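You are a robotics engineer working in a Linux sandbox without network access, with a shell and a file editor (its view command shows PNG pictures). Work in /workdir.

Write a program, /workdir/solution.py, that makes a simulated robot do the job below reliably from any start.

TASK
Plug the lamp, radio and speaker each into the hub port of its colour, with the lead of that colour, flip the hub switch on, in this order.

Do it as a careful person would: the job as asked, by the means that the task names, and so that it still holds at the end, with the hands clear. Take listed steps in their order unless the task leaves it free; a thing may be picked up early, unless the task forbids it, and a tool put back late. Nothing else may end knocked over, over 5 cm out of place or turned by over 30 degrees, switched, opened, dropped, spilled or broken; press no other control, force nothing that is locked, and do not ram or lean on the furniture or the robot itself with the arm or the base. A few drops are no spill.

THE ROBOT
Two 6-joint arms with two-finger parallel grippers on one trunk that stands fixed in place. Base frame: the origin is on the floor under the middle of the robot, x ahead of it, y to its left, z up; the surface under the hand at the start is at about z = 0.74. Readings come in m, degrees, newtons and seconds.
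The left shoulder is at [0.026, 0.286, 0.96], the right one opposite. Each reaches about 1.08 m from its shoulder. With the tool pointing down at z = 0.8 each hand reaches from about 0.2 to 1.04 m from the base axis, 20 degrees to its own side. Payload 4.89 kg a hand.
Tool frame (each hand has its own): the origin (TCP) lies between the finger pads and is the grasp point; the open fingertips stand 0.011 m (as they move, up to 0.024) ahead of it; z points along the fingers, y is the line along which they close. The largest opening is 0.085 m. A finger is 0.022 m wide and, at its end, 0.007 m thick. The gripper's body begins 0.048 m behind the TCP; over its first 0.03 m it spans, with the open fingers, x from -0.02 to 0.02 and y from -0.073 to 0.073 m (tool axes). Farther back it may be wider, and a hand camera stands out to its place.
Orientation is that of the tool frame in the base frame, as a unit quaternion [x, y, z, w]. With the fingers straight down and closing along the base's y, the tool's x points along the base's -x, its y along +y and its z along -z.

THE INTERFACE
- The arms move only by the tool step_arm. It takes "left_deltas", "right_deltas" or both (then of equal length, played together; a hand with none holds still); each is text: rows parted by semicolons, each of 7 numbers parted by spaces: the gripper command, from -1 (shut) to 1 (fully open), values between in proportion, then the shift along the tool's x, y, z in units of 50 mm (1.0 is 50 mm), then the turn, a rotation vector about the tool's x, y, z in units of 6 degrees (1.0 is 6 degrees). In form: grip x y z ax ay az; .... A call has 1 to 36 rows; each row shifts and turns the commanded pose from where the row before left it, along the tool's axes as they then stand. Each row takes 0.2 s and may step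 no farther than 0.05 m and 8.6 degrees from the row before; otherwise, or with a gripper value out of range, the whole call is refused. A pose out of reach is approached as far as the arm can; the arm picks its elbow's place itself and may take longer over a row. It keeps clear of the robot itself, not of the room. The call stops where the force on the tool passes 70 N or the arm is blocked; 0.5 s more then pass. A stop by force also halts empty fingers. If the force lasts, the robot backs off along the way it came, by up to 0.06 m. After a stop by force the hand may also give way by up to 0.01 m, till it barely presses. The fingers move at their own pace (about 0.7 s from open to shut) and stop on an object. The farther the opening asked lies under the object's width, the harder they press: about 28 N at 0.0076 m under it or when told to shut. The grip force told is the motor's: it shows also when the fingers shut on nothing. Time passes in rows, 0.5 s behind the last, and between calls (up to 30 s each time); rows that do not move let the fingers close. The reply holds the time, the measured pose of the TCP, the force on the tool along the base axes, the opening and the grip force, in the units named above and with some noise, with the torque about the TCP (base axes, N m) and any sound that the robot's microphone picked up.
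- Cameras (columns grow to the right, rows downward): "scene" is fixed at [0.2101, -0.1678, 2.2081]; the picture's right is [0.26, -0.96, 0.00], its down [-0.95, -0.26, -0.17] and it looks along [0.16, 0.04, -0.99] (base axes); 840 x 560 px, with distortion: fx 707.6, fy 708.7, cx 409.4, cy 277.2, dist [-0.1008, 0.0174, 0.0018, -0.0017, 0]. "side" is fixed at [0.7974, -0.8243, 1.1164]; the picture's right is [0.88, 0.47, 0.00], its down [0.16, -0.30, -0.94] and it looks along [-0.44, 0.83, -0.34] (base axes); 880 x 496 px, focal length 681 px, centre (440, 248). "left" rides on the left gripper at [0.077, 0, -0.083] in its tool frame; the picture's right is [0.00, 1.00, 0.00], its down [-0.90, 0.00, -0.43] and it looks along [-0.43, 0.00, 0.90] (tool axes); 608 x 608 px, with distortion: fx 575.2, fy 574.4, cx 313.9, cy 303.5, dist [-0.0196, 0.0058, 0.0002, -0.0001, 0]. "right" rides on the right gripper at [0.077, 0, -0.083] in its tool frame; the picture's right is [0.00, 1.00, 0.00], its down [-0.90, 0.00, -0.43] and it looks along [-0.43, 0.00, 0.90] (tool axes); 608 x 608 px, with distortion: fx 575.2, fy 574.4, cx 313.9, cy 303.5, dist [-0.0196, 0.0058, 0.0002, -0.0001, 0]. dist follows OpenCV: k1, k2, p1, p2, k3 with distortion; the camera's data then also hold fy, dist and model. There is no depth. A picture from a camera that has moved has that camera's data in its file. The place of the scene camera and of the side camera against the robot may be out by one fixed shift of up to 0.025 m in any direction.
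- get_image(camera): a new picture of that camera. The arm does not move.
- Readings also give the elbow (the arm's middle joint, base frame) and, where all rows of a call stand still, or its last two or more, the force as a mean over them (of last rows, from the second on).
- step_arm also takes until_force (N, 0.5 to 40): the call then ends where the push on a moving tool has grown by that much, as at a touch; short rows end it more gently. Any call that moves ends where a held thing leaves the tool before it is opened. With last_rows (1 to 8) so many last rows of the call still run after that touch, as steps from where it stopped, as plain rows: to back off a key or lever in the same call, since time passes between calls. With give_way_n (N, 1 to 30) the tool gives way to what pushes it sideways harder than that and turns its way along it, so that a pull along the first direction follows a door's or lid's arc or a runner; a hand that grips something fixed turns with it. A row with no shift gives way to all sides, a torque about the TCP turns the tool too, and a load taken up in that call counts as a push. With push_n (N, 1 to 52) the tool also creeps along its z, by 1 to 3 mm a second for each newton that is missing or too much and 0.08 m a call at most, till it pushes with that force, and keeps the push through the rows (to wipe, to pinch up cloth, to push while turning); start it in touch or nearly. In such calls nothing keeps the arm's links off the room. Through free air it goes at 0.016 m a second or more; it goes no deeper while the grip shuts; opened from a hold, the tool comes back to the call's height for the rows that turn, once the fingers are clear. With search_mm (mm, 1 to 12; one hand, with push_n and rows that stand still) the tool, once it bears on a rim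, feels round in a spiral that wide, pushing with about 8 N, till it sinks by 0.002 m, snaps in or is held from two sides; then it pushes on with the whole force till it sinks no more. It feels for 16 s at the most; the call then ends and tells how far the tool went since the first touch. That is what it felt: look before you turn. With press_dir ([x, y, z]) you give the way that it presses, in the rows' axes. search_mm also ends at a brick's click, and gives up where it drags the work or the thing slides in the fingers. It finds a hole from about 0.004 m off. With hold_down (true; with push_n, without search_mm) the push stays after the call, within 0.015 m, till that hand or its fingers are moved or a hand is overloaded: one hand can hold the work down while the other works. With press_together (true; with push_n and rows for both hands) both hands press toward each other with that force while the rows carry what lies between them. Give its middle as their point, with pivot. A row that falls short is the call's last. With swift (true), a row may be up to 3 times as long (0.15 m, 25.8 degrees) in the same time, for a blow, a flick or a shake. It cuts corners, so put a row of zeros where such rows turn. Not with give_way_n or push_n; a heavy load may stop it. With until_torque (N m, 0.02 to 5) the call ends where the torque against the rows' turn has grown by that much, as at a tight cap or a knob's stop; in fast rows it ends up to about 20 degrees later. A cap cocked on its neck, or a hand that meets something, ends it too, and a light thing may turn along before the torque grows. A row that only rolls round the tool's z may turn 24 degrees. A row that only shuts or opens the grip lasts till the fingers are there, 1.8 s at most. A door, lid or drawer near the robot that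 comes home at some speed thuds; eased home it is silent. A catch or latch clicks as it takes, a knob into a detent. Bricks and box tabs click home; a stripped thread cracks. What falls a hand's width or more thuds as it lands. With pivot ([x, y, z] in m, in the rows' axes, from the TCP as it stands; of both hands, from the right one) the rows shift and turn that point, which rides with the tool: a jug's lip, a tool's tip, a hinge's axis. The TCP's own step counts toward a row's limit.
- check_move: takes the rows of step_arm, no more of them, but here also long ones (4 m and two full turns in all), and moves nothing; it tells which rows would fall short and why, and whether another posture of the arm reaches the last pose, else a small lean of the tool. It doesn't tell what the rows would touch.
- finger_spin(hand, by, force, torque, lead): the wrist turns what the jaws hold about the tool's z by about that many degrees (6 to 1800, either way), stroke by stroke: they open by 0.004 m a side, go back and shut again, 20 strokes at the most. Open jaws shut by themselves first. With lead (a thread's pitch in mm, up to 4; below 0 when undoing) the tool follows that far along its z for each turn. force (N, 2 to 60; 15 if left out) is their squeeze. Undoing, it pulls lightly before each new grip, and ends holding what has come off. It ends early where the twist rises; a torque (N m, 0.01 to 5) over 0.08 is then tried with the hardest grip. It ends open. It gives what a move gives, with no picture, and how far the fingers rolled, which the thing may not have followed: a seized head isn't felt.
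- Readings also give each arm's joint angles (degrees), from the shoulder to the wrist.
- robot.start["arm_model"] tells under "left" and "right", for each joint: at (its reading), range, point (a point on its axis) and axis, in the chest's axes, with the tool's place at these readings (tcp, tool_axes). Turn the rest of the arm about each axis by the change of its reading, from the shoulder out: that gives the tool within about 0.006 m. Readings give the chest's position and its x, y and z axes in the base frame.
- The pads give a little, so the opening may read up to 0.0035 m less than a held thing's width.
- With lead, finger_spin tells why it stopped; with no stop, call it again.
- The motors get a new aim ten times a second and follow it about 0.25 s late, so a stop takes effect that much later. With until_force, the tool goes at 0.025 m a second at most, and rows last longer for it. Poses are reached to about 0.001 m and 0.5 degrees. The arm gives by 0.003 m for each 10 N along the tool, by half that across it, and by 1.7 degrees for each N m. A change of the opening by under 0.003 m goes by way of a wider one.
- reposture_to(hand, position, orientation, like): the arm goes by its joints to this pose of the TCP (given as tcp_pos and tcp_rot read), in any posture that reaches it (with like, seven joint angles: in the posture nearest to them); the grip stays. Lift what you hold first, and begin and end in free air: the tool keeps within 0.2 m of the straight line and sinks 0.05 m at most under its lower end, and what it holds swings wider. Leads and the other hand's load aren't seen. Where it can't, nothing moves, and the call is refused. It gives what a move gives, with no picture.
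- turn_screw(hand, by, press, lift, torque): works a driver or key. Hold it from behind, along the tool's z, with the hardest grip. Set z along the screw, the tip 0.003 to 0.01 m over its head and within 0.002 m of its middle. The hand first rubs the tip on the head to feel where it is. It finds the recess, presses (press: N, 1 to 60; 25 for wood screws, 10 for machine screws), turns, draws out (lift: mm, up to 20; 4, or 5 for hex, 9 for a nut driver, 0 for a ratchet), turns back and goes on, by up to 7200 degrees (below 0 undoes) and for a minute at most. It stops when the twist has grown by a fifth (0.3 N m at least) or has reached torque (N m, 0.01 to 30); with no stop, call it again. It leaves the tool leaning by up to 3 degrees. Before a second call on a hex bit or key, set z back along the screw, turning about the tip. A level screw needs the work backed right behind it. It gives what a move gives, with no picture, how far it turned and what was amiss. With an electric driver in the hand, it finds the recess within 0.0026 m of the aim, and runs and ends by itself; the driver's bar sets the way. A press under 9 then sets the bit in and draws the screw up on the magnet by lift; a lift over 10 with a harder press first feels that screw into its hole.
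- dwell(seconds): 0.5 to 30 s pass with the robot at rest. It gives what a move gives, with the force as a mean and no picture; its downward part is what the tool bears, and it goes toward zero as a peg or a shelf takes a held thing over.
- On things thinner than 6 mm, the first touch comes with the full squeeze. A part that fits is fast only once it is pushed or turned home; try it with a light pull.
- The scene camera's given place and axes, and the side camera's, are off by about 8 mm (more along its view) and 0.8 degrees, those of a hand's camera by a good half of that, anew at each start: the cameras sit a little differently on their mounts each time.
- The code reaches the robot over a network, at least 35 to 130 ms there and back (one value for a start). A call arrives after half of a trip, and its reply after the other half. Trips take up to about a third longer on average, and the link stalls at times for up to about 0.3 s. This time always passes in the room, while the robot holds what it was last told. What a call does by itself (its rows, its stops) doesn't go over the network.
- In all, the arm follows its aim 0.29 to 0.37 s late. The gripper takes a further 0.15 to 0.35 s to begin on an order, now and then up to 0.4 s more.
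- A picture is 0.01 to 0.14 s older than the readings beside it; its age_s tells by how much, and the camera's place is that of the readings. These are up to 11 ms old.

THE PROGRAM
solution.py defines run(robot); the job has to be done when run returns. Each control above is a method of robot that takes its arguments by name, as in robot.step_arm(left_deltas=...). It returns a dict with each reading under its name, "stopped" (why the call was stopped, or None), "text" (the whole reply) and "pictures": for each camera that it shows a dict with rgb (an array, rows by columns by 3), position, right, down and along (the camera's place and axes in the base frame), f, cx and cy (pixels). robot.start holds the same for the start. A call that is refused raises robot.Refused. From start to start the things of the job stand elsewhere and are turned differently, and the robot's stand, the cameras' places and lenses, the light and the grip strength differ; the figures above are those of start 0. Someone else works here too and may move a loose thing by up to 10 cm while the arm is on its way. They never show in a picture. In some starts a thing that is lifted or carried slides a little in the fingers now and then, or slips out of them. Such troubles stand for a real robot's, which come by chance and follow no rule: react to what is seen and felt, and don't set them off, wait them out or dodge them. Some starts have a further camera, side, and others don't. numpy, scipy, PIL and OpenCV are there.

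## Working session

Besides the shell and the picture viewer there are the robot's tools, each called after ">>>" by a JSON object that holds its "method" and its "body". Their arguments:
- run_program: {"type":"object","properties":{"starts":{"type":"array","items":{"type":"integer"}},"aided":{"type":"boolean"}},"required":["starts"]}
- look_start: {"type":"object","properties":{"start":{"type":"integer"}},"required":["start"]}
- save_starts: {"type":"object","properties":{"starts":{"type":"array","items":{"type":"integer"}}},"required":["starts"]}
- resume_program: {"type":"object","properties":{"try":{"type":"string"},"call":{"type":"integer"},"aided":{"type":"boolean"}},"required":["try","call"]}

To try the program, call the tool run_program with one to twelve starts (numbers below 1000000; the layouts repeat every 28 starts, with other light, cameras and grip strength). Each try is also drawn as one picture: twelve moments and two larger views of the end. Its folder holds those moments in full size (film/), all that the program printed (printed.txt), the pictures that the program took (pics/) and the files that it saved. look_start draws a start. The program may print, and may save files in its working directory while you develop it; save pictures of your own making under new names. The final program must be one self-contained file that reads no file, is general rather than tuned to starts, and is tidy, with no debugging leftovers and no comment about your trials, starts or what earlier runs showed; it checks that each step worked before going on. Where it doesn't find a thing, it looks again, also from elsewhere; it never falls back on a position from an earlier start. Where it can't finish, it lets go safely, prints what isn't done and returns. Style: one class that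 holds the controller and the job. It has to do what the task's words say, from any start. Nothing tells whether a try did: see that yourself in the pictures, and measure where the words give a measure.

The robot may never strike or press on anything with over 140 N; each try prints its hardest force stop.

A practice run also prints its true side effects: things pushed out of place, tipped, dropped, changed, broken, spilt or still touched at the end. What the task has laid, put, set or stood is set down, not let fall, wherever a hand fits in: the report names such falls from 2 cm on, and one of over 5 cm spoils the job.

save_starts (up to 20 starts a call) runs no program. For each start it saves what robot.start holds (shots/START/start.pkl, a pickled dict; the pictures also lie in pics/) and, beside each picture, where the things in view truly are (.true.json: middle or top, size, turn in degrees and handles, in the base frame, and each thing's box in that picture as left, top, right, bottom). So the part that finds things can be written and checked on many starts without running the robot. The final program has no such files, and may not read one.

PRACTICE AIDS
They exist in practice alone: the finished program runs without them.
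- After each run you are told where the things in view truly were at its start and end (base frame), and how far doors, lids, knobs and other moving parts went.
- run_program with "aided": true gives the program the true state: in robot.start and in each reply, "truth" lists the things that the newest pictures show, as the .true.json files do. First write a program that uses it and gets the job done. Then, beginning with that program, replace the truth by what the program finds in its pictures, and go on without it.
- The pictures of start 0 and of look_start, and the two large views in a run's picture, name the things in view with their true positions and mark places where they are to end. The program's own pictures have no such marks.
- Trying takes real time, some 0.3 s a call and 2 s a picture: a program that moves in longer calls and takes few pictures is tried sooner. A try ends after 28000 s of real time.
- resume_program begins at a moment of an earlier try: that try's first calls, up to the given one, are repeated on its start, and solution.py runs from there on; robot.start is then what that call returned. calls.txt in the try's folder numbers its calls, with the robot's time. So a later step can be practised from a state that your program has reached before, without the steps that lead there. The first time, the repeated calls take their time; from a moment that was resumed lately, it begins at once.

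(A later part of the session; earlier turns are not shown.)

```bash
cd /workdir && sed -n 1,420p src/p6_job.py
```

```text
# ---------------------------------------------------------------- the job

class Job:
    """The robot's controller and the steps of the job. A step that fails raises RuntimeError."""

    def __init__(self, robot):
        self.robot, self.now = robot, robot.start
        chest = np.array(self.now["chest position"]), self.now["chest axes"]
        self.arms = {hand: arm_from_model(self.now["arm_model"][hand], *chest) for hand in HANDS}
        self.mounts = {hand: inverse(self.tool(hand)) @ make_view(self.now["pictures"][hand]).pose for hand in HANDS}
        self.opening = dict.fromkeys(HANDS, MAX_OPENING)
        self.table = 0.74
        self.hub = None
        self.devices = {}
        self.strayed = set(DEVICES)
        self.seated = {}
        self.held = {}
        self.overturned = set()
        self.scenes = {}
        self.current = set()
        self.switched = False

    # ------------------------------------------------------------ readings and room

    def tool(self, hand):
        return motion(self.now[hand + "_tcp_pos"], Rotation.from_quat(self.now[hand + "_tcp_rot"]).as_rotvec())

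    def joints(self, hand):
        return np.radians(self.now[hand + "_joint angles"])[self.arms[hand].keep]

    def width(self, hand):
        return self.now[hand + "_gripper_width"]

    def holding(self, hand):
        return hand in self.held and self.width(hand) > max(0.5 * self.held[hand].width, 0.0007)

    def reaches(self, hand, *poses):
        return all(solve_arm(self.arms[hand], pose) is not None for pose in poses)

    def turns_freely(self, hand, start, end):
        """Whether the wrist rolls no more than about half a turn between two poses in reach."""
        return abs(solve_arm(self.arms[hand], start)[5] - solve_arm(self.arms[hand], end)[5]) < 3.3

    def stretched(self, hand, pose):
        """A pose high over the table, with the hand leaning outward if the arm is too short for it otherwise."""
        across = unit(np.cross(pose[:3, 3] - self.arms[hand].point[0], UP))
        poses = [frame(pose[:3, 3], *(turn(across, lean) @ pose[:3, [2, 0]]).T) for lean in np.radians((0, 12, 24, 36))]
        return next((leaning for leaning in poses if self.reaches(hand, leaning)), pose)

    def socket(self, colour, kind):
        """The frame of the socket that this plug belongs in."""
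        return self.hub @ motion((0, PORTS[colour], 0)) if kind == "A" else self.devices[colour]

    def solids(self):
        """What stands on the table, as upright boxes (pose, low, high)."""
        if self.hub is None:
            return []
        boxes = [(self.hub, low, high) for low, high in HUB_BOXES]
        for pose in self.devices.values():
            boxes.append((pose, (*np.negative(DEVICE_HALF), self.table - pose[2, 3]), (*DEVICE_HALF, 0.0)))
        for colour, kind in self.seated:
            boxes.append((self.socket(colour, kind), (-0.005, -0.008, 0.0), (0.005, 0.008, 0.03)))
        return boxes

    def lift_needed(self, points, beside, above):
        """How far these points have to rise to keep these margins from the table and what stands on it."""
        lift = self.table + above - points[:, 2].min()
        for pose, low, high in self.solids():
            local = place(inverse(pose), points)
            over = np.all((local[:, :2] > np.array(low[:2]) - beside) & (local[:, :2] < np.array(high[:2]) + beside), 1)
            if over.any():
                lift = max(lift, high[2] + above - local[over, 2].min())
        return lift

    def surface(self, view, pixel):
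        """The point on the table, the hub or a device that a pixel shows."""
        hits = [on_level(view, [pixel], self.table)[0]]
        for pose, low, high in self.solids():
            hit = on_level(view, [pixel], pose[2, 3] + high[2])[0]
            local = place(inverse(pose), hit)[:2]
            if np.all((local > low[:2]) & (local < high[:2])):
                hits.append(hit)
        return max(hits, key=lambda hit: hit[2])

    def bulk(self, hand):
        """Points of the hand and of the plug in it, in the tool frame."""
        points = [hand_points(self.width(hand)), hand_points(self.opening[hand])]
        if hand in self.held:
            points.append(place(self.held[hand].pose, plug_parts(self.held[hand].kind)[2][0]))
        return np.vstack(points)

    # ------------------------------------------------------------ moving

    def play(self, ways, **options):
        """Lead the hands through their poses; tell why that stopped early, if it did."""
        count = max(len(way) for way in ways.values())
        ways = {hand: [self.tool(hand)] + way + way[-1:] * (count - len(way)) for hand, way in ways.items()}
        for first in range(0, count, 36):
            rows = {hand + "_deltas": ";".join(row_text(way[i], way[i + 1], self.opening[hand])
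                                               for i in range(first, min(first + 36, count)))
                    for hand, way in ways.items()}
            try:
                self.now = self.robot.step_arm(**rows, **options)
            except self.robot.Refused as refusal:
                raise RuntimeError(f"a move was refused: {refusal}") from refusal
            if self.now["stopped"]:
                return self.now["stopped"]
        return None

    def way(self, hand, stops, pace=0.048):
        """Poses through the stops: straight for the TCP, and turning the way the joints allow."""
        arm, joints, fine = self.arms[hand], self.joints(hand), [self.tool(hand)]
        poses = []
        for stop in stops:
            start, goal = fine[-1], solve_arm(arm, stop, 0)
            swing, fine = rotvec_of(inverse(start) @ stop), []
            for part in np.linspace(0, 1, 25):
                by_joints = goal is not None and 0 < part < 1 and np.abs(goal - joints).max() > 1.0
                pose = forward(arm, joints + (goal - joints) * part) if by_joints else start @ motion(rotvec=swing * part)
                pose[:3, 3] = start[:3, 3] + (stop - start)[:3, 3] * part
                fine.append(pose)
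            rows = np.cumsum([0] + [max(np.divide(apart(a, b), (pace, 8.3))) + 1e-6 for a, b in zip(fine, fine[1:])])
            at = np.linspace(0, rows[-1], int(rows[-1]) + 2)[1:]
            turns = Slerp(rows, Rotation.from_matrix([pose[:3, :3] for pose in fine]))(at).as_rotvec()
            shifts = interp1d(rows, [pose[:3, 3] for pose in fine], axis=0)(at)
            poses += [motion(shift, rotvec) for shift, rotvec in zip(shifts, turns)]
            joints = joints if goal is None else goal
        return poses

    def move(self, hand, *stops, pace=0.048):
        self.follow({hand: self.way(hand, stops, pace)})

    def follow(self, ways):
        """Play these ways to their end; a stop for a lost plug is passed over if that is still in the fingers."""
        for _ in range(4):
            stopped = self.play(ways)
            if not stopped:
                return
            if not self.false_alarm(stopped):
                break
            passed = {hand: np.argmin([np.dot(apart(self.tool(hand), pose), (1, 0.003)) for pose in way])
                      for hand, way in ways.items()}
            ways = {hand: self.way(hand, way[passed[hand]:]) for hand, way in ways.items()}
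        raise RuntimeError(f"a move was stopped: {stopped}")

    def false_alarm(self, stopped):
        return "left the tool" in (stopped or "") and all(self.holding(hand) for hand in self.held)

    def travel(self, **goals):
        """Take the hands to their goals over the top of whatever is between."""
        ways = {}
        for hand, goal in goals.items():
            start, carrying = self.tool(hand), hand in self.held
            if np.all(np.less(apart(start, goal), (0.003, 2))):
                continue
            bulk, margin = self.bulk(hand), 0.015 if carrying else 0.045
            lifts = [(self.lift_needed(place(pose, bulk), margin, margin), pose[2, 3]) for pose in [start] + self.way(hand, [goal])]
            top = max([0] + [height + lift for lift, height in lifts if lift > 0])
            stops = [raised(pose, top - pose[2, 3]) for pose in (start, goal) if top > pose[2, 3] + 0.002]
            ways[hand] = self.way(hand, stops + [goal], 0.035 if carrying else 0.048)
        if ways:
            self.follow({hand: way + way[-1:] for hand, way in ways.items()})

    def settle(self, hand, goal, within=0.0005):
        """Go to a pose nearby and correct what the arm misses it by."""
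        for _ in range(4):
            distance, turned = apart(self.tool(hand), goal)
            if distance < within and turned < 0.6:
                return
            self.move(hand, goal, pace=0.025)
        if apart(self.tool(hand), goal)[0] > 0.004:
            raise RuntimeError("the hand does not get there")

    def feel(self, hand, goal, force):
        """Go slowly toward a pose; tell whether something was met on the way."""
        return bool(self.play({hand: self.way(hand, [goal], 0.005)}, until_force=force))

    def grip(self, hand, opening):
        self.opening[hand] = opening
        if self.play({hand: [self.tool(hand)] * 2}):
            self.play({hand: [self.tool(hand)] * 2})

    def parked(self, hand):
        return pointing_down(PARKED[hand], 180)

    def bring(self, hand, goal):
        """Take one hand to work, with the other out of its way."""
        other = OTHER[hand]
        self.opening[other] = MAX_OPENING
        if np.linalg.norm((self.tool(other) - goal)[:2, 3]) < 0.25:
            self.travel(**{other: self.parked(other)})
        self.travel(**{hand: goal, other: self.parked(other)})

    # ------------------------------------------------------------ looking

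    def look(self, hand, at=None):
        """A picture from a hand's camera, with the pixels marked where a hand may hide the point `at`."""
        view = make_view(self.robot.get_image(camera=hand)["pictures"][hand], self.tool(hand) @ self.mounts[hand])
        parts = []
        for owner in HANDS:
            shapes = hand_parts(round(self.width(owner) * 1000))
            parts += [place(self.tool(owner), shape) for shape in (shapes[:-len(HAND_BOXES)] if owner == hand else shapes)]
        depth = np.inf if at is None else place(inverse(view.pose), at)[2] + 0.004
        view.blind = grown(outline_mask(view, parts, depth), 3)
        return view

    def viewpoint(self, hand, target, distance, sides, leans):
        """The first tool pose in reach and in the clear from which the camera faces the target, or None."""
        for side, lean in product(sides, leans):
            pose = pointing_down(np.zeros(3), side, lean)
            pose = shifted(pose, target - place(pose @ self.mounts[hand], (0, 0, distance)))
            if self.reaches(hand, pose) and self.lift_needed(place(pose, hand_points(MAX_OPENING)), 0.02, 0.02) <= 0:
                return pose
        return None

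    def look_at(self, hands, target, distance, sides, leans):
        """A picture of the target by the first of these hands that gets there, or None."""
        for hand in hands:
            pose = self.viewpoint(hand, target, distance, sides, leans)
            if pose is not None:
                self.opening[hand] = MAX_OPENING
                self.bring(hand, pose)
                return self.look(hand)
        return None

    def look_down(self, spot, distance=0.46):
        """A picture of the table round a spot from high above, or None."""
        return self.look_at(self.hands_for(spot), np.array([*spot[:2], self.table]), distance, [180], (20, 10, 0, -10))

    def overviews(self, spots):
        """Overviews of these spots in the hub's frame; each is kept until something has been handled."""
        for spot in spots:
            if spot not in self.current:
                view = self.look_down(place(self.hub, (*spot, 0)))
                if view is None:
                    continue
                self.scenes.pop(spot, None)
                self.scenes[spot] = view
                self.current.add(spot)
                self.note_devices(view)
            yield self.scenes[spot]

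    def search(self, near):
        """Overviews of the whole table, beginning with the nearest to this spot."""
        return self.overviews(sorted(OVERVIEWS, key=lambda spot: np.hypot(*np.subtract(spot, near))))

    def note_devices(self, view):
        """Take down where the devices in view stand; tell which of them were seen."""
        hub, seen = self.hub_mask(view), set()
        for colour in DEVICES:
            sockets = [] if (colour, "C") in self.seated else find_sockets(view, colour, self.table, hub)
            if len(sockets) == 1:
                self.devices[colour] = sockets[0]
                seen.add(colour)
        self.strayed -= seen
        return seen

    def find_hub(self):
        for picture in self.now["pictures"].values():
            hub = find_hub(make_view(picture), self.table + HUB_HEIGHT)[0]
            if hub is not None:
                return hub
        for x, y in product((0.68, 0.82, 0.5), (0.08, -0.15, 0.3)):
            view = self.look_down((x, y))
            hub = None if view is None else find_hub(view, self.table + HUB_HEIGHT)[0]
            if hub is not None:
                return hub
        raise RuntimeError("the hub was not found")

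    def calibrate(self):
        """Find the hub, and from its ports, seen from all round, how the cameras sit on the hands."""
        hub, sightings = self.find_hub(), []
        aslant = (10, 0, -10, 20, 30)
        for hand in HANDS:
            for sides, leans in (([180], (20, 10, 0, -10)), ([100, 120], aslant), ([180], (-25,)), ([260, 240], aslant)):
                view = self.look_at([hand], hub[:3, 3], 0.21, sides, leans)
                pose, pixels = (None, None) if view is None else find_hub(view, self.table + HUB_HEIGHT)
                if pose is not None:
                    hub = pose
                    sightings.append((hand, view, pixels))
            if sum(sighting[0] == hand for sighting in sightings) < 3:
                raise RuntimeError("the hub's ports were not seen from enough sides")
        hub, offsets, miss = fit_cameras(sightings, hub)
        if miss > 1.2:
            raise RuntimeError("the pictures of the hub disagree")
        self.hub, self.table = hub, hub[2, 3] - HUB_HEIGHT
        self.mounts = {hand: self.mounts[hand] @ offsets[hand] for hand in HANDS}

    def hub_mask(self, view):
        return outline_mask(view, [place(self.hub, box_corners(*box)) for box in HUB_BOXES])

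    def solid_mask(self, view):
        return outline_mask(view, [place(pose, box_corners(low, high)) for pose, low, high in self.solids()])

    def port_mask(self, view):
        rim = rim_points(PATCH[0] + 0.002, PATCH[1] + 0.002)[0]
        rim = box_corners(rim.min(0), rim.max(0))
        return outline_mask(view, [place(self.socket(colour, "A"), rim) for colour in PORTS])

    def fixed_colour(self, view, colour):
        """The pixels in which this colour belongs to the hub, a device or a plug that is home."""
        solids = [place(self.socket(*key), box_corners((-0.007, -0.011, 0), (0.007, 0.011, 0.028)))
                  for key in self.seated if key[0] == colour]
        if colour in self.devices:
            pose = self.devices[colour]
            solids.append(place(pose, box_corners((-0.032, -0.031, self.table - pose[2, 3]), (0.032, 0.031, 0))))
        return grown(self.port_mask(view) | outline_mask(view, solids), 3)

    def lead_pixels(self, view, colour):
        return view.masks[colour] & ~self.fixed_colour(view, colour) & ~view.blind

    def plug_in_view(self, view, colour, kind):
        """The best match for this plug, lying on the table or on the hub, or None."""
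        top = outline_mask(view, [place(self.hub, box_corners(HUB_BOXES[0][0][:2] + (0,), HUB_BOXES[0][1]))])
        fits = []
        for level, elsewhere in ((self.table, top), (self.hub[2, 3], ~grown(top, 0.012 * level_scale(view, self.table)))):
            for fit in find_plugs(view, colour, level, self.fixed_colour(view, colour) | elsewhere):
                fit.level = level
                fits.append(fit)
        fits = [fit for fit in fits if fit.kind == kind and fit.match > 0.7]
        return max(fits, key=lambda fit: fit.match - 0.05 * (fit.level > self.table), default=None)

    def find_plug(self, colour, kind):
        """Search the table for a plug: where it is, its fit and the picture. A hidden one is told by its cable."""
        doubtful, cable = [], []
        for count, view in enumerate(self.search(OVERVIEWS[kind == "C"])):
            fit = self.plug_in_view(view, colour, kind)
            if fit is not None and fit.match > 0.88 and fit.level == self.table:
                return body_middle(kind, fit.pose), fit, view
            spots = [point for point, _ in self.cable_in_view(view, colour)]
            cable += [(point, view) for point in spots]
            if fit is not None and sum(np.linalg.norm(point - fit.pose[:3, 3]) < 0.055 for point in spots) >= 3:
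                doubtful.append((body_middle(kind, fit.pose), fit, view))
            if doubtful and count:
                break
        if doubtful:
            return max(doubtful, key=lambda found: found[1].match)
        if not cable:
            raise RuntimeError("the lead was not found")
        other = self.other_end(colour, kind)
        last, view = max(cable, key=lambda found: np.linalg.norm(found[0] - other))
        return last + 0.02 * unit((last - other) * [1, 1, 0]), None, view

    def cable_in_view(self, view, colour):
        """Points along the cable of this colour, each with the cable's direction."""
        found, scale = [], level_scale(view, self.table)
        for pixel, along in cable_spots(self.lead_pixels(view, colour), scale):
            point, ahead = on_level(view, [pixel, pixel + 5 * along], self.surface(view, pixel)[2] + CABLE_RADIUS)
            if -0.38 < place(inverse(self.hub), point)[1] < 0.25:
                found.append((point, unit(ahead - point)))
        return found

    def course(self, colour):
        """Points along a cable, in the hub's frame."""
        points = [point for view in self.overviews(OVERVIEWS[:2]) for point, _ in self.cable_in_view(view, colour)]
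        return place(inverse(self.hub), np.reshape(points, (-1, 3)))

    def lies_free(self, colour):
        """Whether a lead keeps clear of the other two."""
        others = np.vstack([self.course(name) for name in PORTS if name != colour])
        return np.all(cdist(self.course(colour)[:, :2], others[:, :2]) > 0.012)

    def covered_length(self, view, colour, end):
        """How much of a lead, taken by this end, would be drawn from under another one that cuts it in the picture."""
        others = grown(np.any([self.lead_pixels(view, name) for name in PORTS if name != colour], axis=0), 3)
        pieces = [on_level(view, np.argwhere(piece)[:, ::-1], self.table)
                  for piece in blobs(self.lead_pixels(view, colour), 15) if np.any(piece & others)]
        if len(pieces) < 2:
            return 0.0
        return max(LEAD_LENGTH - min((np.linalg.norm(piece - end, axis=1) for piece in pieces), key=np.min).max(), 0.1)

    def lies_back(self, colour):
        """Whether a lead lies as far from the hub as its lane."""
        return np.mean(self.course(colour)[:, 0] > LANES[colour] + 0.04) < 0.05

    def loose_ends(self, colour):
        return [kind for kind in PLUGS if (colour, kind) not in self.seated]

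    def other_end(self, colour, kind):
        """Where a lead's other end is plugged in, or else the side of the table toward which it is drawn."""
        fast = [self.socket(*key)[:3, 3] for key in self.seated if key[0] == colour]
        return fast[0] if fast else place(self.hub, (-0.12, -0.35 if kind == "A" else 0.25, 0))

    def find_device(self, colour):
        """Find a device's socket; a device that lies on its side or its head is first set on its feet."""
        places = []
        for _ in range(5):
            block = None
            for view in self.search((0.05, 3 * PORTS[colour])) if colour in self.strayed else ():
                if colour not in self.strayed:
                    break
                found = find_block(view, colour, self.table, view.blind)
                if found is not None and (block is None or min(found.size) > min(block.size)):
                    block = found
            if colour not in self.strayed:
                return
            spots = ([block.middle] if block else []) + ([self.devices[colour][:3, 3]] if colour in self.devices else [])
            view = spots and self.look_at(self.hands_for(spots[0]), spots[0], 0.27, (180, 90, 270, 0), (25, 15))
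            if not view:
                break
            if self.sees_socket(view, colour):
                return self.strayed.discard(colour)
            self.devices.pop(colour, None)
            block = find_block(view, colour, self.table, self.solid_mask(view) | view.blind)
            if block is None or block.top is None:
                break
            places.append(block.middle)
            self.tip_up(block, places[0])
        raise RuntimeError(f"the {DEVICES[colour].name}'s socket was not found")

    def look_at_held(self, holder, hands):
        held = self.held[holder]
        return [self.look(hand, body_middle(held.kind, self.tool(holder) @ held.pose)) for hand in hands]

    def measure_held(self, hand):
        """Check with both cameras how the plug sits in the fingers."""
        held, views = self.held[hand], self.look_at_held(hand, HANDS)
        pose, scores = fit_held(views, held.colour, held.kind, self.tool(hand), held.pose, self.width(hand))
        if min(scores) < -20 or sum(scores) < 50 or not self.holding(hand):
            raise RuntimeError("the plug is not seen in the fingers")
```

```bash
cd /workdir && sed -n 420,760p src/p6_job.py
```

```text
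            raise RuntimeError("the plug is not seen in the fingers")
        held.pose, held.width = pose, self.width(hand)

    def has_slid(self, hand, view):
        """Whether the hand's own picture shows the plug up or down from where it was measured."""
        held, slides = self.held[hand], np.arange(-0.008, 0.008, 0.0002)
        plug = self.tool(hand) @ held.pose
        clues = plug_clues(view, held.colour, plug)
        scores = slide_scores(view, clues, held.kind, plug, np.outer(slides, view.pose[:3, 1]))
        return scores.max() > scores[np.abs(slides) < 0.0011].max() + 20 or self.width(hand) < held.width - 0.002

    # ------------------------------------------------------------ picking a plug up

    def front_grip(self, kind, plug):
        """The tool pose and the width at which a hand pinches the front of a lying plug from above.

        That is its shell if it lies flat, else its body: a shell on edge would be squeezed out of the pads.
        """
        toward, size = bearing(plug[:3, 2]), PLUGS[kind]
        breadth = np.abs(heading(toward + 90) @ plug[:3, :2])
        width, ahead = (size.shell[1], 0.012) if lies_flat(plug) else (breadth @ size.body[:2], 0.0065)
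        origin = plug[:3, 3] + heading(toward) * ahead
        origin[2] = place(plug, (0, 0, 0.004))[2] - 0.0045 + fingertip(width)
        return pointing_down(origin, toward), width

    def on_ground(self, grip, width):
        """This grip with its fingertips just clear of what is under them; None if that lifts it too far."""
        points = np.vstack([hand_points(width), hand_points(width + 0.009)])
        lift = self.lift_needed(place(grip, points), 0.0015, 0.0006)
        return raised(grip, max(lift, 0)) if lift < 0.0035 else None

    def clutter(self, view, grip, opening, own):
        """The area of coloured things, other than the pixels `own`, on which the fingers would come down."""
        half, tips = opening / 2 + 0.007, fingertip(opening)
        ground = outline_mask(view, [place(grip, box_corners((-0.0115, -half, tips - 0.003), (0.0115, half, tips)))])
        return np.sum(ground & coloured(view) & ~own & ~self.port_mask(view)) / pixels_per_metre(view, grip[:3, 3]) ** 2

    def own_pixels(self, view, colour, plug):
        near = outline_mask(view, [place(plug, box_corners((-0.007, -0.011, -0.035), (0.007, 0.011, 0.012)))])
        return near & grown(view.masks[colour], 4)

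    def clear_grip(self, view, colour, kind, plug):
        """The front grip and its width, if the fingers have room there; else None."""
        grip, width = self.front_grip(kind, plug)
        grip = self.on_ground(grip, width)
        if grip is None or abs(plug[2, 2]) > 0.4 or \
                self.clutter(view, grip, width + 0.009, self.own_pixels(view, colour, plug)) > 5e-6:
            return None
        return grip, width

    def pinch(self, hand, grip, opening, least, most):
        """Come down on something and shut the fingers on it; its width has to turn out within these limits."""
        self.current.clear()
        self.grip(hand, opening)
        self.settle(hand, raised(grip, 0.009), 0.0007)
        self.feel(hand, grip, 4)
        if self.tool(hand)[2, 3] > grip[2, 3] + 0.002:
            raise RuntimeError("the fingers met something on the way down")
        self.grip(hand, 0.0)
        if not least < self.width(hand) < most:
            raise RuntimeError("the fingers did not shut on it")

    def pick(self, hand, colour, kind, lying, above):
        """Pick a plug up by its front, which leaves its body free for the other hand."""
        self.opening[hand] = 0.05
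        self.bring(hand, raised(self.front_grip(kind, lying.pose)[0], 0.035))
        near = self.look(hand)
        key_on_plug(near, colour, kind, lying.pose)
        plug = fit_lying([above, near], colour, kind, lying.pose, lying.level)
        if plug_match(near, colour, kind, plug) < 0.8:
            raise RuntimeError("the plug has moved")
        grip, width = self.front_grip(kind, plug)
        grip = self.on_ground(grip, width)
        if grip is None:
            raise RuntimeError("there is no room for the fingers")
        least, most = (width, width) if lies_flat(plug) else PLUGS[kind].body[:2]
        self.pinch(hand, grip, width + 0.009, least - 0.002, most + 0.0025)
        self.held[hand] = SimpleNamespace(colour=colour, kind=kind, side=0, lean=0, trail=0.0, width=self.width(hand),
                                          pose=inverse(self.tool(hand)) @ plug)

    # ------------------------------------------------------------ laying a plug in a better place

    def table_spots(self, xs, ys, step):
        """Points on the table, within these limits in the hub's frame."""
        return place(self.hub, list(product(np.arange(*xs, step), np.arange(*ys, step), [-HUB_HEIGHT])))

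    def room_round(self, spots, own, margin=0.015):
        """How far these spots are from what stands, less a margin, and from any colour but the pixels own(view)."""
        room = np.full(len(spots), 0.015)
        for view in self.scenes.values():
            foreign = opened(coloured(view) & ~grown(own(view), 3), 1)
            distance = cv2.distanceTransform((~foreign).astype(np.uint8), cv2.DIST_L2, 3)
            pixels = project(view, spots)
            seen = sample(grown(view.blind, 20), pixels, 1.0) < 0.5
            room[seen] = sample(distance, pixels)[seen] / level_scale(view, self.table)
        for pose, low, high in self.solids():
            local = place(inverse(pose), spots)[:, :2]
            room = np.minimum(room, np.linalg.norm(local - np.clip(local, low[:2], high[:2]), axis=1) - margin)
        return room

    def laying_pose(self, held, spot, toward):
        """The tool pose that lays the held end of a lead on this spot, pointing this way; None if that is taken."""
        end = pointing_down(np.zeros(3), toward + held.side, held.lean)
        end = shifted(end, spot - heading(toward) * (held.trail + 0.006) - (end @ held.pose)[:3, 3])
        points = np.vstack([hand_points(0.012), hand_points(0.03), place(held.pose, plug_parts(held.kind)[2][0])])
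        lift = self.lift_needed(place(end, points), 0.01, 0.001)
        return raised(end, lift) if lift < 0.015 else None

    def is_handy(self, colour, kind, spot, toward):
        """Whether a plug that is laid here can be picked up and plugged in, even if it lands a little off."""
        plug = lying_plug(kind, spot, toward, self.table)
        return all(self.pickers(colour, kind, shifted(plug, (0.025, y, 0))) for y in (-0.025, 0.025))

    def ways_to_spots(self, held, start):
        """Ways, with their costs, to lay down a plug whose lead is fast at its other end."""
        far_end = self.other_end(held.colour, held.kind)
        spots = self.table_spots((-0.27, -0.06), (-0.3, 0.15), 0.015)
        length = np.linalg.norm((spots - far_end)[:, :2], axis=1)
        cost = 0.1 * np.linalg.norm(spots - start[:3, 3], axis=1) + 0.25 * (0.29 - length) + (length > 0.29)
        cost -= np.minimum(self.room_round(spots, lambda view: view.masks[held.colour]), 0.04)
        height = self.table + 0.075 + min(held.trail, 0.08)
        for best, twist in product(np.argsort(cost)[:120], (0, 35, -35, 70, -70)):
            toward = bearing(spots[best] - far_end) + twist
            end = self.laying_pose(held, spots[best], toward)
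            if end is not None and self.is_handy(held.colour, held.kind, spots[best], toward):
                touch = shifted(end, heading(toward) * (held.trail + 0.015) + UP * (min(held.trail, 0.1) + 0.015))
                way = [raised(pose, max(height - pose[2, 3], 0.01)) for pose in (start, touch)]
                yield cost[best] - cost.min(), way + [touch, end]

    def ways_along_lanes(self, held, start):
        """Ways, with their costs, to lift a loose lead until it hangs free and lay it along a lane, tail first."""
        along = bearing(self.hub[:3, 1])
        toward, tail = along + 180 * (held.kind == "C"), LEAD_LENGTH - held.trail
        offsets = np.array(list(product(np.arange(-0.275, -0.09, 0.015), (0, -0.03, -0.06))))
        lanes = place(self.hub, [[(x, y + shift, -HUB_HEIGHT) for y in np.linspace(*LANE_ENDS.values(), 40)]
                                 for x, shift in offsets])
        room = self.room_round(lanes.reshape(-1, 3), lambda view: view.masks[held.colour])
        room = np.minimum(room, 0.035).reshape(len(lanes), -1)
        cost = 0.2 * np.abs(offsets - (LANES[held.colour], 0)).sum(1) - room.min(1) - room.mean(1) + (room.min(1) < 0)
        for best in np.argsort(cost):
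            end = self.laying_pose(held, lanes[best, 0 if held.kind == "A" else -1], toward)
            if end is not None and self.is_handy(held.colour, "A", lanes[best, 0], along):
                arc = [shifted(end, (UP * up - heading(toward) * back) * tail) for back, up in LAYING_ARC]
                touch = shifted(end, heading(toward) * max(held.trail - 0.05, 0) + UP * (held.trail + 0.02))
                for part in (0, 0.3, 0.6):
                    lifted = shifted(start, (arc[0] - start)[:3, 3] * (part, part, 1))
                    yield cost[best] - cost.min(), [lifted, *arc, touch, end]

    def laying_way(self, hand, held, start):
        """The cost and the poses of a way that lays what is held where it has room and can be picked up again."""
        loose = len(self.loose_ends(held.colour)) == 2
        for cost, way in self.ways_along_lanes(held, start) if loose else self.ways_to_spots(held, start):
            way = [self.stretched(hand, pose) if pose[2, 3] > self.table + 0.17 else pose for pose in way]
            if self.reaches(hand, *way) and min(abs(pose[1, 3] - PARKED[OTHER[hand]][1]) for pose in way[1:]) > 0.22:
                return cost, way
        return np.inf, None

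    def set_down(self, hand):
        way = self.laying_way(hand, self.held[hand], self.tool(hand))[1]
        if way is None:
            raise RuntimeError("there is no place to lay the lead")
        lifted, over, *down, end = way
        self.move(hand, raised(self.tool(hand), 0.01), lifted, pace=0.03)
        self.travel(**{hand: over})
        self.move(hand, *down, raised(end, 0.005), pace=0.02)
        self.feel(hand, end, 3)
        self.let_go(hand)

    def let_go(self, hand):
        self.grip(hand, min(self.width(hand) + 0.012, MAX_OPENING))
        self.held.pop(hand, None)
        self.move(hand, raised(self.tool(hand), 0.05), pace=0.015)

    def holds(self, colour):
        """Ways to take hold of a lead near a loose end, by the plug's body or by the cable, the best first."""
        found = []
        for kind in self.loose_ends(colour):
            near, lying, view = self.find_plug(colour, kind)
            offers, own = [], grown(view.masks[colour], 3)
            if lying is not None and lying.match > 0.85:
                toward = bearing(lying.pose[:3, 2])
                offers.append((0.0, near, toward, PLUGS[kind].body[is_across(lying.pose, heading(toward + 90))]))
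                own |= outline_mask(view, [place(lying.pose, box_corners((-0.002, -0.005, -0.03), (0.002, 0.005, 0.01)))])
            for point, way in self.cable_in_view(view, colour):
                trail = np.linalg.norm(point - near)
                if 0.026 < trail < 0.18:
                    offers.append((trail, point, bearing(way * np.sign(way @ (near - point))), 2 * CABLE_RADIUS))
            burden = 0.5 * self.covered_length(view, colour, near) + 0.02 * (kind == "C")
            for trail, point, toward, width in offers:
                grip = self.on_ground(pointing_down(point + UP * (fingertip(width) - 0.004), toward), width + 0.002)
                if grip is not None:
                    cost = burden + trail + 3000 * self.clutter(view, grip, width + 0.015, own)
                    found.append(SimpleNamespace(colour=colour, kind=kind, trail=trail, point=point, toward=toward,
                                                 width=width, origin=grip[:3, 3], cost=cost, lean=0))
        return sorted(found, key=lambda hold: hold.cost)

    def centred(self, hand, held, grip):
        """From just above a grip, check that the lead is still there, and shift the grip onto its middle."""
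        view = self.look(hand)
        points = level_grid(place(inverse(grip), held.point), 0.012, 0.0005)[16:-16]
        strength = sample(tint(view, held.colour) * ~hidden(view, held.colour), project(view, place(grip, points)))
        filled = strength > max(0.5 * np.percentile(strength, 95), 0.1)
        if filled.sum() * 0.0005 ** 2 < 0.004 * held.width:
            raise RuntimeError("the lead has moved")
        return grip @ motion((0, np.clip(np.median(points[filled][:, 1]), -0.003, 0.003), 0))

    def relay_plans(self, hold):
        """The ways in which either hand can take this hold and lay the lead down, as (cost, hand, grip, held)."""
        for (rank, hand), side in product(enumerate(self.hands_for(hold.point)), (0, 180)):
            grip = pointing_down(hold.origin, hold.toward + side)
            held = SimpleNamespace(**vars(hold), side=side, pose=inverse(grip) @ frame(hold.point, heading(hold.toward), UP))
            cost, way = self.laying_way(hand, held, grip) if self.reaches(hand, grip, raised(grip, 0.1)) else (0, None)
            if way and self.turns_freely(hand, grip, way[-1]):
                yield hold.cost + 3 * cost + 0.001 * rank, hand, grip, held

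    def relay(self, colour):
        """Take hold of a lead near a loose end and lay it down in a better place."""
        plans = []
        for hold in self.holds(colour)[:12]:
            if all(plan[0] > hold.cost + 0.03 for plan in plans):
                plans += self.relay_plans(hold)
        if not plans:
            raise RuntimeError("the lead cannot be taken hold of")
        _, hand, grip, held = min(plans, key=lambda plan: plan[0])
        self.opening[hand] = 0.045
        self.bring(hand, raised(grip, 0.05))
        grip = self.centred(hand, held, grip)
        self.pinch(hand, grip, held.width + 0.011, 0.0008, held.width + (0.002 if held.trail else 0.01))
        held.width = self.width(hand)
        self.held[hand] = held
        self.set_down(hand)

    def hands_for(self, point):
        return list(HANDS if point[1] > 0 else HANDS[::-1])

    # ------------------------------------------------------------ setting a device on its feet

    def has_room(self, hand, grip):
        """Whether the open hand gets to this grip on a device along its fingers, and away upward."""
        poses = [grip, grip @ motion((0, 0, -0.06)), raised(grip, 0.12)]
        return self.reaches(hand, *poses) and all(
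            self.lift_needed(place(pose, hand_points(0.075)), 0.003, 0.004) <= 0 for pose in poses[:2])

    def quarter_turns(self, block, home):
        """Ways, as (hand, grip, end), to set a tipped device down a quarter turn more upright.

        It goes on a free spot near its home; one that needs a second turn goes in front of the hub first.
        """
        on_head, grips = block.top[2] < 0, []
        axes = (block.lengthwise, -block.lengthwise) if on_head else (np.cross(block.top, UP),)
        for high, hand, axis, lean, side in product((0.002, 0.01), self.hands_for(block.middle), axes,
                                                    np.radians((-45, -35, -55)), (1, -1)):
            pose = motion(UP * high, axis * lean) @ frame(UP * 0.01, -UP, np.cross(axis, UP) * side)
            if self.has_room(hand, shifted(pose, block.middle)):
                grips.append((hand, axis, pose))
        spots = self.table_spots((-0.28, -0.1) if on_head else (-0.06, 0.12), (-0.28, 0.16), 0.01)
        room = self.room_round(spots, lambda view: self.solid_mask(view) | block_mask(view, block), -0.012)
        cost = np.linalg.norm(spots - home, axis=1) - 20 * np.minimum(room, 0.052)
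        for spot, yaw, (hand, axis, pose) in product(spots[np.argsort(cost)[:80:2]] + UP * 0.025,
                                                     np.radians((0, 45, -45, 90, -90, 135, -135, 180)), grips):
            grip, again = shifted(pose, block.middle), motion(spot, UP * yaw) @ pose
            end = motion(spot, UP * yaw) @ motion(rotvec=axis * np.pi / 2) @ pose
            if self.has_room(hand, end) and (not on_head or self.has_room(hand, again)) and \
                    self.turns_freely(hand, grip, end):
                yield hand, grip, end

    def tip_up(self, block, home):
        """Take a tipped device by its sides with a leaning hand, and set it down with the hand leaning the other way."""
        hand, grip, end = next(self.quarter_turns(block, home), (None,) * 3)
        if hand is None:
            raise RuntimeError("there is no room to set it on its feet")
        back = motion((0, 0, -0.06))
        self.opening[hand] = 0.075
        self.bring(hand, raised(grip @ back, 0.05))
        self.current.clear()
        self.move(hand, grip @ back, grip @ motion((0, 0, -0.045)))
        self.feel(hand, grip, 6)
        self.grip(hand, 0.0)
        try:
            if self.width(hand) > 0.03:
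                self.move(hand, raised(grip, 0.12), raised(end, 0.12), raised(end, 0.015), pace=0.03)
        finally:
            self.feel(hand, raised(self.tool(hand), end[2, 3] - 0.008 - self.tool(hand)[2, 3]), 4)
            self.grip(hand, 0.075)
            self.move(hand, self.tool(hand) @ back, raised(self.tool(hand) @ back, 0.06), pace=0.02)

    # ------------------------------------------------------------ from hand to hand

    def body_grip(self, kind, plug, giver):
        """The tool pose and the width at which a hand takes a plug's body from behind, about square to the giver.

        The plug sits in the pads' lower corner, so that its cable bends away before it gets over their tops.
        """
        pitch = np.arctan2(plug[:3, 2] @ giver[:3, 2], plug[:3, 2] @ giver[:3, 0])
        way = turn(giver[:3, 1], pitch - np.clip(pitch, -0.35, 0.17)) @ plug[:3, 2]
        flat = is_across(plug, giver[:3, 1])
        width, side = PLUGS[kind].felt[0][flat], np.cross(plug[:3, int(flat)], way)
        pose = frame(place(plug, (0, 0, -0.45 * PLUGS[kind].body[2])), way, side * np.sign(-side @ giver[:3, 2]))
        return pose @ motion((0.007, 0, -fingertip(width))), width

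    def meeting_pose(self, giver):
        """Where the giver holds the plug out in front of the hub, its cable toward its port, for both hands to reach."""
        toward = 90 if giver == "left" else 270
        near = self.socket(self.held[giver].colour, "A")[:3, 3] + 0.13 * heading(toward)
        offers = [(np.hypot(x + 0.12, y) + abs(twist) / 400, x, y, twist) for x, y, twist in
                  product((-0.12, -0.16, -0.2), np.arange(-0.16, 0.17, 0.04), (0, 25, -25))]
        for _, x, y, twist in sorted(offers):
            spot = np.array([self.hub[0, 3] + x, near[1] + y, self.table + 0.115])
            pose = pointing_down(spot, toward + twist, -45)
            taker = pointing_down(place(pose, (-0.043, 0, 0.014)), toward + twist, 45)
            if self.reaches(giver, pose, pose @ motion(WATCHING)) and \
                    self.reaches(OTHER[giver], taker, taker @ motion((0, 0, -0.05))):
                return pose
        raise RuntimeError("the hands cannot meet")

    def take_over(self, taker):
        """Shut a hand on the body of the plug that the other one holds out; if it sits askew, try again."""
        giver, back = OTHER[taker], motion((0.001, 0, -0.037))
        held = self.held[giver]
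        self.opening[taker] = 0.042
        self.travel(**{taker: self.body_grip(held.kind, self.tool(giver) @ held.pose, self.tool(giver))[0] @ back})
        for _ in range(3):
            self.measure_held(giver)
            grip, width = self.body_grip(held.kind, self.tool(giver) @ held.pose, self.tool(giver))
            if grip[:3, 2] @ (self.tool(giver) @ held.pose)[:3, 2] < np.cos(np.radians(22)):
                raise RuntimeError("the plug has turned in the fingers")
            self.opening[taker] = width + 0.014
            self.move(taker, grip @ motion((0, 0, -0.02)), grip @ motion((0, 0, -0.002)), pace=0.02)
            self.settle(taker, grip, 0.0007)
            self.grip(taker, 0.0)
            if -0.002 < self.width(taker) - width < 0.001:
                return
            self.grip(taker, 0.042)
            self.move(taker, grip @ back)
        raise RuntimeError("the second hand did not shut on the plug's body")

    def hand_over(self, giver):
        """Pass the plug to the other hand, which takes it so that it points out between the fingers."""
        taker, held, meeting = OTHER[giver], self.held[giver], self.meeting_pose(giver)
        self.move(giver, raised(self.tool(giver), 0.05), pace=0.02)
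        self.travel(**{giver: meeting})
```

```bash
cd /workdir && sed -n 760,1070p src/p6_job.py
```

```text
        self.travel(**{giver: meeting})
        self.take_over(taker)
        held.pose = inverse(self.tool(taker)) @ self.tool(giver) @ held.pose
        held.lean, held.width = 45, self.width(taker)
        self.held = {taker: held}
        self.grip(giver, 0.045)
        self.move(giver, *(self.tool(giver) @ motion(by) for by in ((0.005, 0, -0.035), (0, 0, -0.075), WATCHING)))
        rolled = [self.tool(taker) @ motion(rotvec=(0, 0, by)) for by in (np.pi / 2, -np.pi / 2)]
        held.showing = {taker: min(rolled, key=lambda pose: pose[0, 0] - 3 * self.reaches(taker, pose)),
                        giver: self.tool(giver)}
        self.inspect(taker)

    def inspect(self, hand):
        """Show the plug side on to the other hand's camera, and check that it still stands out of the fingers."""
        other, held = OTHER[hand], self.held[hand]
        self.travel(**{hand: held.showing[hand]})
        self.travel(**{other: held.showing[other]})
        self.measure_held(hand)
        self.opening[other] = MAX_OPENING
        self.move(other, self.parked(other))
        if place(inverse(held.pose), hand_points(held.width))[:, 2].max() > -0.001 or held.pose[2, 2] < 0.88:
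            raise RuntimeError("the plug has slid too far in the fingers")

    # ------------------------------------------------------------ plugging in

    def over_socket(self, socket, kind, facing, in_hand, height):
        """The tool pose that holds a plug's tip this high over a socket, facing along or against its x."""
        origin = socket[:3, 3] + UP * (height + PLUGS[kind].shell[2])
        return frame(origin, -UP, socket[:3, 0] * facing) @ inverse(in_hand)

    def facings(self, hand, colour, kind, in_hand):
        """The ways round in which this hand gets the plug into its socket, the better first.

        The cable leaves the fingers on the side away from the camera; at a device, that should face the hub.
        """
        socket, found = self.socket(colour, kind), {}
        for facing in (1, -1) if colour in self.overturned else (-1, 1):
            poses = [self.over_socket(socket, kind, facing, in_hand, height) for height in (0.035, -0.012)]
            if self.reaches(hand, *poses, poses[0] @ motion((0.04, 0, -0.02))):
                found[facing] = poses[0][:3, 0] @ (self.socket(colour, "A") - socket)[:3, 3]
            elif kind == "A" and not found:
                return []
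        return list(found) if kind == "A" else sorted(found, key=found.get)

    def pickers(self, colour, kind, plug):
        """The hands that get at a lying plug while the other one gets at its socket."""
        grip = self.front_grip(kind, plug)[0]
        in_hand = inverse(self.body_grip(kind, plug, grip)[0]) @ plug
        return [hand for hand in (HANDS if plug[1, 2] > 0 else HANDS[::-1])
                if self.reaches(hand, grip, raised(grip, 0.08)) and self.facings(OTHER[hand], colour, kind, in_hand)]

    def sees_socket(self, view, colour):
        """Measure a device's socket anew, where it was or else anywhere in view."""
        socket = fit_socket(view, self.devices[colour]) if colour in self.devices else None
        if socket is not None:
            self.devices[colour] = socket
        return socket is not None or colour in self.note_devices(view)

    def aim(self, hand, facing):
        """Hold the plug over its socket, clear that of cables and check that nothing has moved."""
        held = self.held[hand]
        colour, kind, sweeps = held.colour, held.kind, 0
        for _ in range(5):
            self.travel(**{hand: self.over_socket(self.socket(colour, kind), kind, facing, held.pose, 0.03)})
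            view = self.look_at_held(hand, [hand])[0]
            seen = kind == "A" or self.sees_socket(view, colour)
            across = self.cable_across(view, self.socket(colour, kind))
            if self.has_slid(hand, view):
                self.inspect(hand)
            elif across is not None and sweeps < 2:
                self.sweep(hand, facing, across)
                sweeps += 1
            else:
                return seen
        raise RuntimeError("the plug keeps sliding in the fingers")

    def cable_across(self, view, socket):
        """If a cable shows across this socket, the nearer way to push it off; else None."""
        middle, found = socket[:3, 3], []
        near = outline_mask(view, [place(socket, box_corners((-0.035, -0.035, 0), (0.035, 0.035, 0)))]) & ~view.blind
        for mask in view.masks.values():
            for pixel, along in cable_spots(mask & near, pixels_per_metre(view, middle)):
                point, ahead = on_level(view, [pixel, pixel + 5 * along], middle[2] + CABLE_RADIUS)
                across = unit(np.cross(ahead - point, UP))
                offset = (point - middle) @ across
                if abs(offset) < 0.003 + 0.003 * abs(across @ socket[:3, 1]):
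                    found.append((np.linalg.norm(point - middle), across * np.sign(offset + 1e-9)))
        distance, across = min(found, key=lambda spot: spot[0], default=(1.0, None))
        return across if distance < 0.02 else None

    def sweep(self, hand, facing, across):
        """Push a cable off the socket with the tip of the plug in the hand."""
        held = self.held[hand]
        low = self.over_socket(self.socket(held.colour, held.kind), held.kind, facing, held.pose, 0.0015)

        def farthest(way):
            poses = [shifted(low, way * by) for by in (0.016, 0.012, 0.008, 0.004)]
            return next((p for p in poses if self.lift_needed(place(p, self.bulk(hand)), 0.001, 0.0005) <= 0), low)

        self.move(hand, raised(farthest(-across), 0.012), farthest(-across), farthest(across), low, pace=0.006)

    def withdraw(self, hand):
        """Let go of a seated plug and leave sideways; a device that comes along by its cable is put back."""
        held, tool = self.held.pop(hand), self.tool(hand)
        for _ in range(3):
            self.grip(hand, self.width(hand) + 0.012)
            self.move(hand, tool @ motion((0.014, 0, 0.003)), tool @ motion((0.02, 0, -0.022)), pace=0.01)
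            if held.kind == "A" or self.is_home(self.look(hand), held.colour, held.kind):
                break
            self.move(hand, tool, tool @ motion((0, 0, 0.005)), pace=0.01)
        self.move(hand, self.tool(hand) @ motion((0.01, 0, -0.06)), pace=0.02)

    def is_home(self, view, colour, kind):
        """Whether a plug is seen standing where it was plugged in."""
        seat = self.seated[colour, kind]
        key_on_plug(view, colour, kind, seat)
        plug = fit_plug([view], colour, kind, seat, seat[:3, 1], (1.5, 1.5, 0.5, 3, 3, 3))
        body = outline_mask(view, [place(plug, plug_parts(kind)[0][0])]) & ~view.blind
        return apart(plug, seat)[0] < 0.004 and np.sum(view.masks[colour] & body) > 0.88 * np.sum(body)

    def push(self, hand, socket):
        """Feel for the socket and push, rocking a plug that sticks half way; tell whether it snapped home."""
        held = self.held[hand]
        pressing = {"push_n": 20, "press_dir": held.pose[:3, 2].tolist()}
        mouth = motion(place(held.pose, (0, 0, 0.005)))

        def height():
            return (self.tool(hand) @ held.pose - socket)[2, 3]

        for _ in range(4):
            stopped = self.play({hand: [self.tool(hand)] * 3}, search_mm=3, **pressing)
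            if "snap" in self.now["text"] or not self.false_alarm(stopped):
                break
        for by in np.radians((5, -10, 15, -20, 10)):
            if "snap" in self.now["text"] or height() > 0.65 * PLUGS[held.kind].shell[2] or not self.holding(hand):
                break
            self.play({hand: [self.tool(hand) @ mouth @ motion(rotvec=(0, by * part, 0)) @ inverse(mouth)
                              for part in (0.25, 0.5, 0.75, 1, 1, 1)]}, **pressing)
        return "snap" in self.now["text"] and height() < 0.005

    def insert(self, hand):
        """Push the plug in the hand home. If it does not go although it was well aimed, turn it round."""
        held = self.held[hand]
        colour, kind = held.colour, held.kind
        for go in range(5 if kind == "A" else 3):
            facings = self.facings(hand, colour, kind, held.pose)
            if not facings:
                break
            facing = facings[0 if kind == "A" else go % len(facings)]
            if not self.aim(hand, facing):
                continue
            socket, aimed = self.socket(colour, kind), held.pose
            self.settle(hand, self.over_socket(socket, kind, facing, aimed, 0.003), 0.0006)
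            if self.push(hand, socket):
                self.seated[colour, kind] = frame(socket[:3, 3] + UP * 0.0005, -UP, socket[:3, 0])
                return self.withdraw(hand)
            self.move(hand, raised(self.tool(hand), 0.025), pace=0.01)
            self.inspect(hand)
            if kind == "A" and np.hypot(*place(inverse(aimed) @ held.pose, (0, 0, 0.01))[:2]) < 0.003:
                self.overturned ^= {colour}
        if kind == "C":
            self.strayed.add(colour)
        raise RuntimeError("the plug did not go in")

    def attempt(self, colour, kind):
        """One go at a plug: it ends in its socket, or in a place where it is easier to pick up."""
        if kind == "C":
            self.find_device(colour)
        near, lying, _ = self.find_plug(colour, kind)
        toward = 180 if lying is None else bearing(lying.pose[:3, 2])
        hands = [] if lying is None else self.pickers(colour, kind, lying.pose)
        above = self.look_at(hands + self.hands_for(near), near, 0.2, [toward, toward + 180, 180], (22, 10, 0, -10))
        if above is None:
            raise RuntimeError("the plug is out of reach")
        seen = self.plug_in_view(above, colour, kind)
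        if seen is None and lying is not None and lying.match > 0.88 and lying.level == self.table:
            raise RuntimeError("the plug is not where it was")
        plug = seen.pose if seen is not None and seen.match > 0.88 else None
        hands = [] if plug is None else self.pickers(colour, kind, plug)
        if not hands or not self.clear_grip(above, colour, kind, plug):
            return self.relay(colour)
        self.pick(hands[0], colour, kind, seen, above)
        self.hand_over(hands[0])
        self.insert(OTHER[hands[0]])

    def recover(self):
        """After a step has failed: lay down what is still held, and open the hands."""
        self.current.clear()
        for hand in sorted(HANDS, key=lambda hand: hand in self.held):
            try:
                if self.holding(hand):
                    self.set_down(hand)
            except RuntimeError as trouble:
                print(f"  while laying the plug down: {trouble}")
            try:
                if self.opening[hand] < 0.035:
                    self.let_go(hand)
                self.opening[hand] = MAX_OPENING if self.tool(hand)[2, 3] > self.table + 0.12 else self.opening[hand]
                self.travel(**{hand: self.parked(hand)})
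            except RuntimeError as trouble:
                print(f"  while clearing the {hand} hand: {trouble}")

    def try_to(self, name, step, *what):
        """Do a step and tell whether it went through; if not, make ready for the next try."""
        try:
            step(*what)
            return True
        except RuntimeError as trouble:
            print(f"{name}: {trouble}")
            self.recover()
            return False

    def sort_leads(self):
        """Part the loose leads, the top one first, and lay back those that are needed later.

        A lead that is plugged in while it runs under another would end looped through it.
        """
        tries = {colour: 0 for colour in PORTS if len(self.loose_ends(colour)) == 2}
        later = set(list(tries)[1:])
        while True:
            untidy = [colour for colour in reversed(tries) if tries[colour] < 3
                      and (not self.lies_free(colour) or colour in later and not self.lies_back(colour))]
            if not untidy:
                return
            costs = [min((hold.cost for hold in self.holds(colour)), default=1) + 0.1 * tries[colour] + 0.02 * rank
                     for rank, colour in enumerate(untidy)]
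            colour = untidy[np.argmin(costs)]
            tries[colour] += 1
            if self.try_to(f"{colour} lead", self.relay, colour):
                later.discard(colour)

    def connect(self, colour, kind):
        """Plug one end of a lead in; after two failures in a row, begin afresh by laying it down anew."""
        if kind == "A":
            self.try_to("leads", self.sort_leads)
        name, failures = f"{colour} USB-{kind} plug", 0
        for _ in range(9):
            if failures == 2:
                self.try_to(name, self.relay, colour)
            failures = 0 if self.try_to(name, self.attempt, colour, kind) else failures % 2 + 1
            if (colour, kind) in self.seated:
                return
        raise RuntimeError(f"the {name} could not be plugged in")

    # ------------------------------------------------------------ the switch and the whole job

    def switch_on(self):
        """Press the rocker's far end with shut fingers until it is seen to be on."""
        rocker = place(self.hub, (0, SWITCH, 0))
        presses = [(hand, pointing_down(place(self.hub, (0.0125, SWITCH, 0.002 + fingertip(0))), side))
                   for side, hand in product((270, 90), self.hands_for(rocker))]
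        presses = [(hand, press) for hand, press in presses if self.reaches(hand, press, raised(press, 0.1))
                   and self.lift_needed(place(raised(press, 0.008), hand_points(0)), 0.001, 0.001) <= 0]
        for (hand, press), force in zip(presses[:1] * 2 + presses, (3, 6, 10)):
            self.opening[hand] = 0.0
            self.bring(hand, raised(press, 0.06))
            self.settle(hand, raised(press, 0.014), 0.001)
            self.feel(hand, press, force)
            clicked = "click" in self.now["text"]
            self.move(hand, raised(press, 0.08), pace=0.02)
            view = self.look_at([hand, OTHER[hand]], rocker, 0.2, [270, 250, 90], (-10, 0, 10))
            seen = None if view is None else rocker_is_on(view, self.hub)
            self.switched = clicked if seen is None else seen
            if self.switched:
                return
        raise RuntimeError("the switch did not go on")

    def check_plugs(self):
        """Look over the hub and the devices, and strike off each plug whose socket is seen to be empty."""
        for spot in ((0.04, 0.04, 0), (0.05, -0.17, 0)):
            view = self.look_down(place(self.hub, spot), 0.33)
            for colour, kind in list(self.seated) if view is not None else ():
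                if kind == "A":
                    empty = slot_colour(view, self.socket(colour, kind)) < 0.6
                else:
                    empty = find_sockets(view, colour, self.table, self.hub_mask(view))
                if empty:
                    print(f"the {colour} USB-{kind} plug has come out")
                    del self.seated[colour, kind]
                    self.strayed.add(colour)

    def undone(self):
        return [key for key in product(PORTS, PLUGS) if key not in self.seated]

    def run(self):
        try:
            self.calibrate()
            for colour in DEVICES:
                self.try_to(DEVICES[colour].name, self.find_device, colour)
            for _ in range(3):
                for colour, kind in self.undone():
                    self.connect(colour, kind)
                self.check_plugs()
                if not self.undone():
                    self.switch_on()
                    break
        except RuntimeError as trouble:
            print(f"giving up: {trouble}")
        self.recover()
        for colour, kind in self.undone():
            print(f"not done: the {colour} lead is not plugged into the {'hub' if kind == 'A' else DEVICES[colour].name}")
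        if not self.switched:
            print("not done: the hub is not switched on")


def run(robot):
    Job(robot).run()
```

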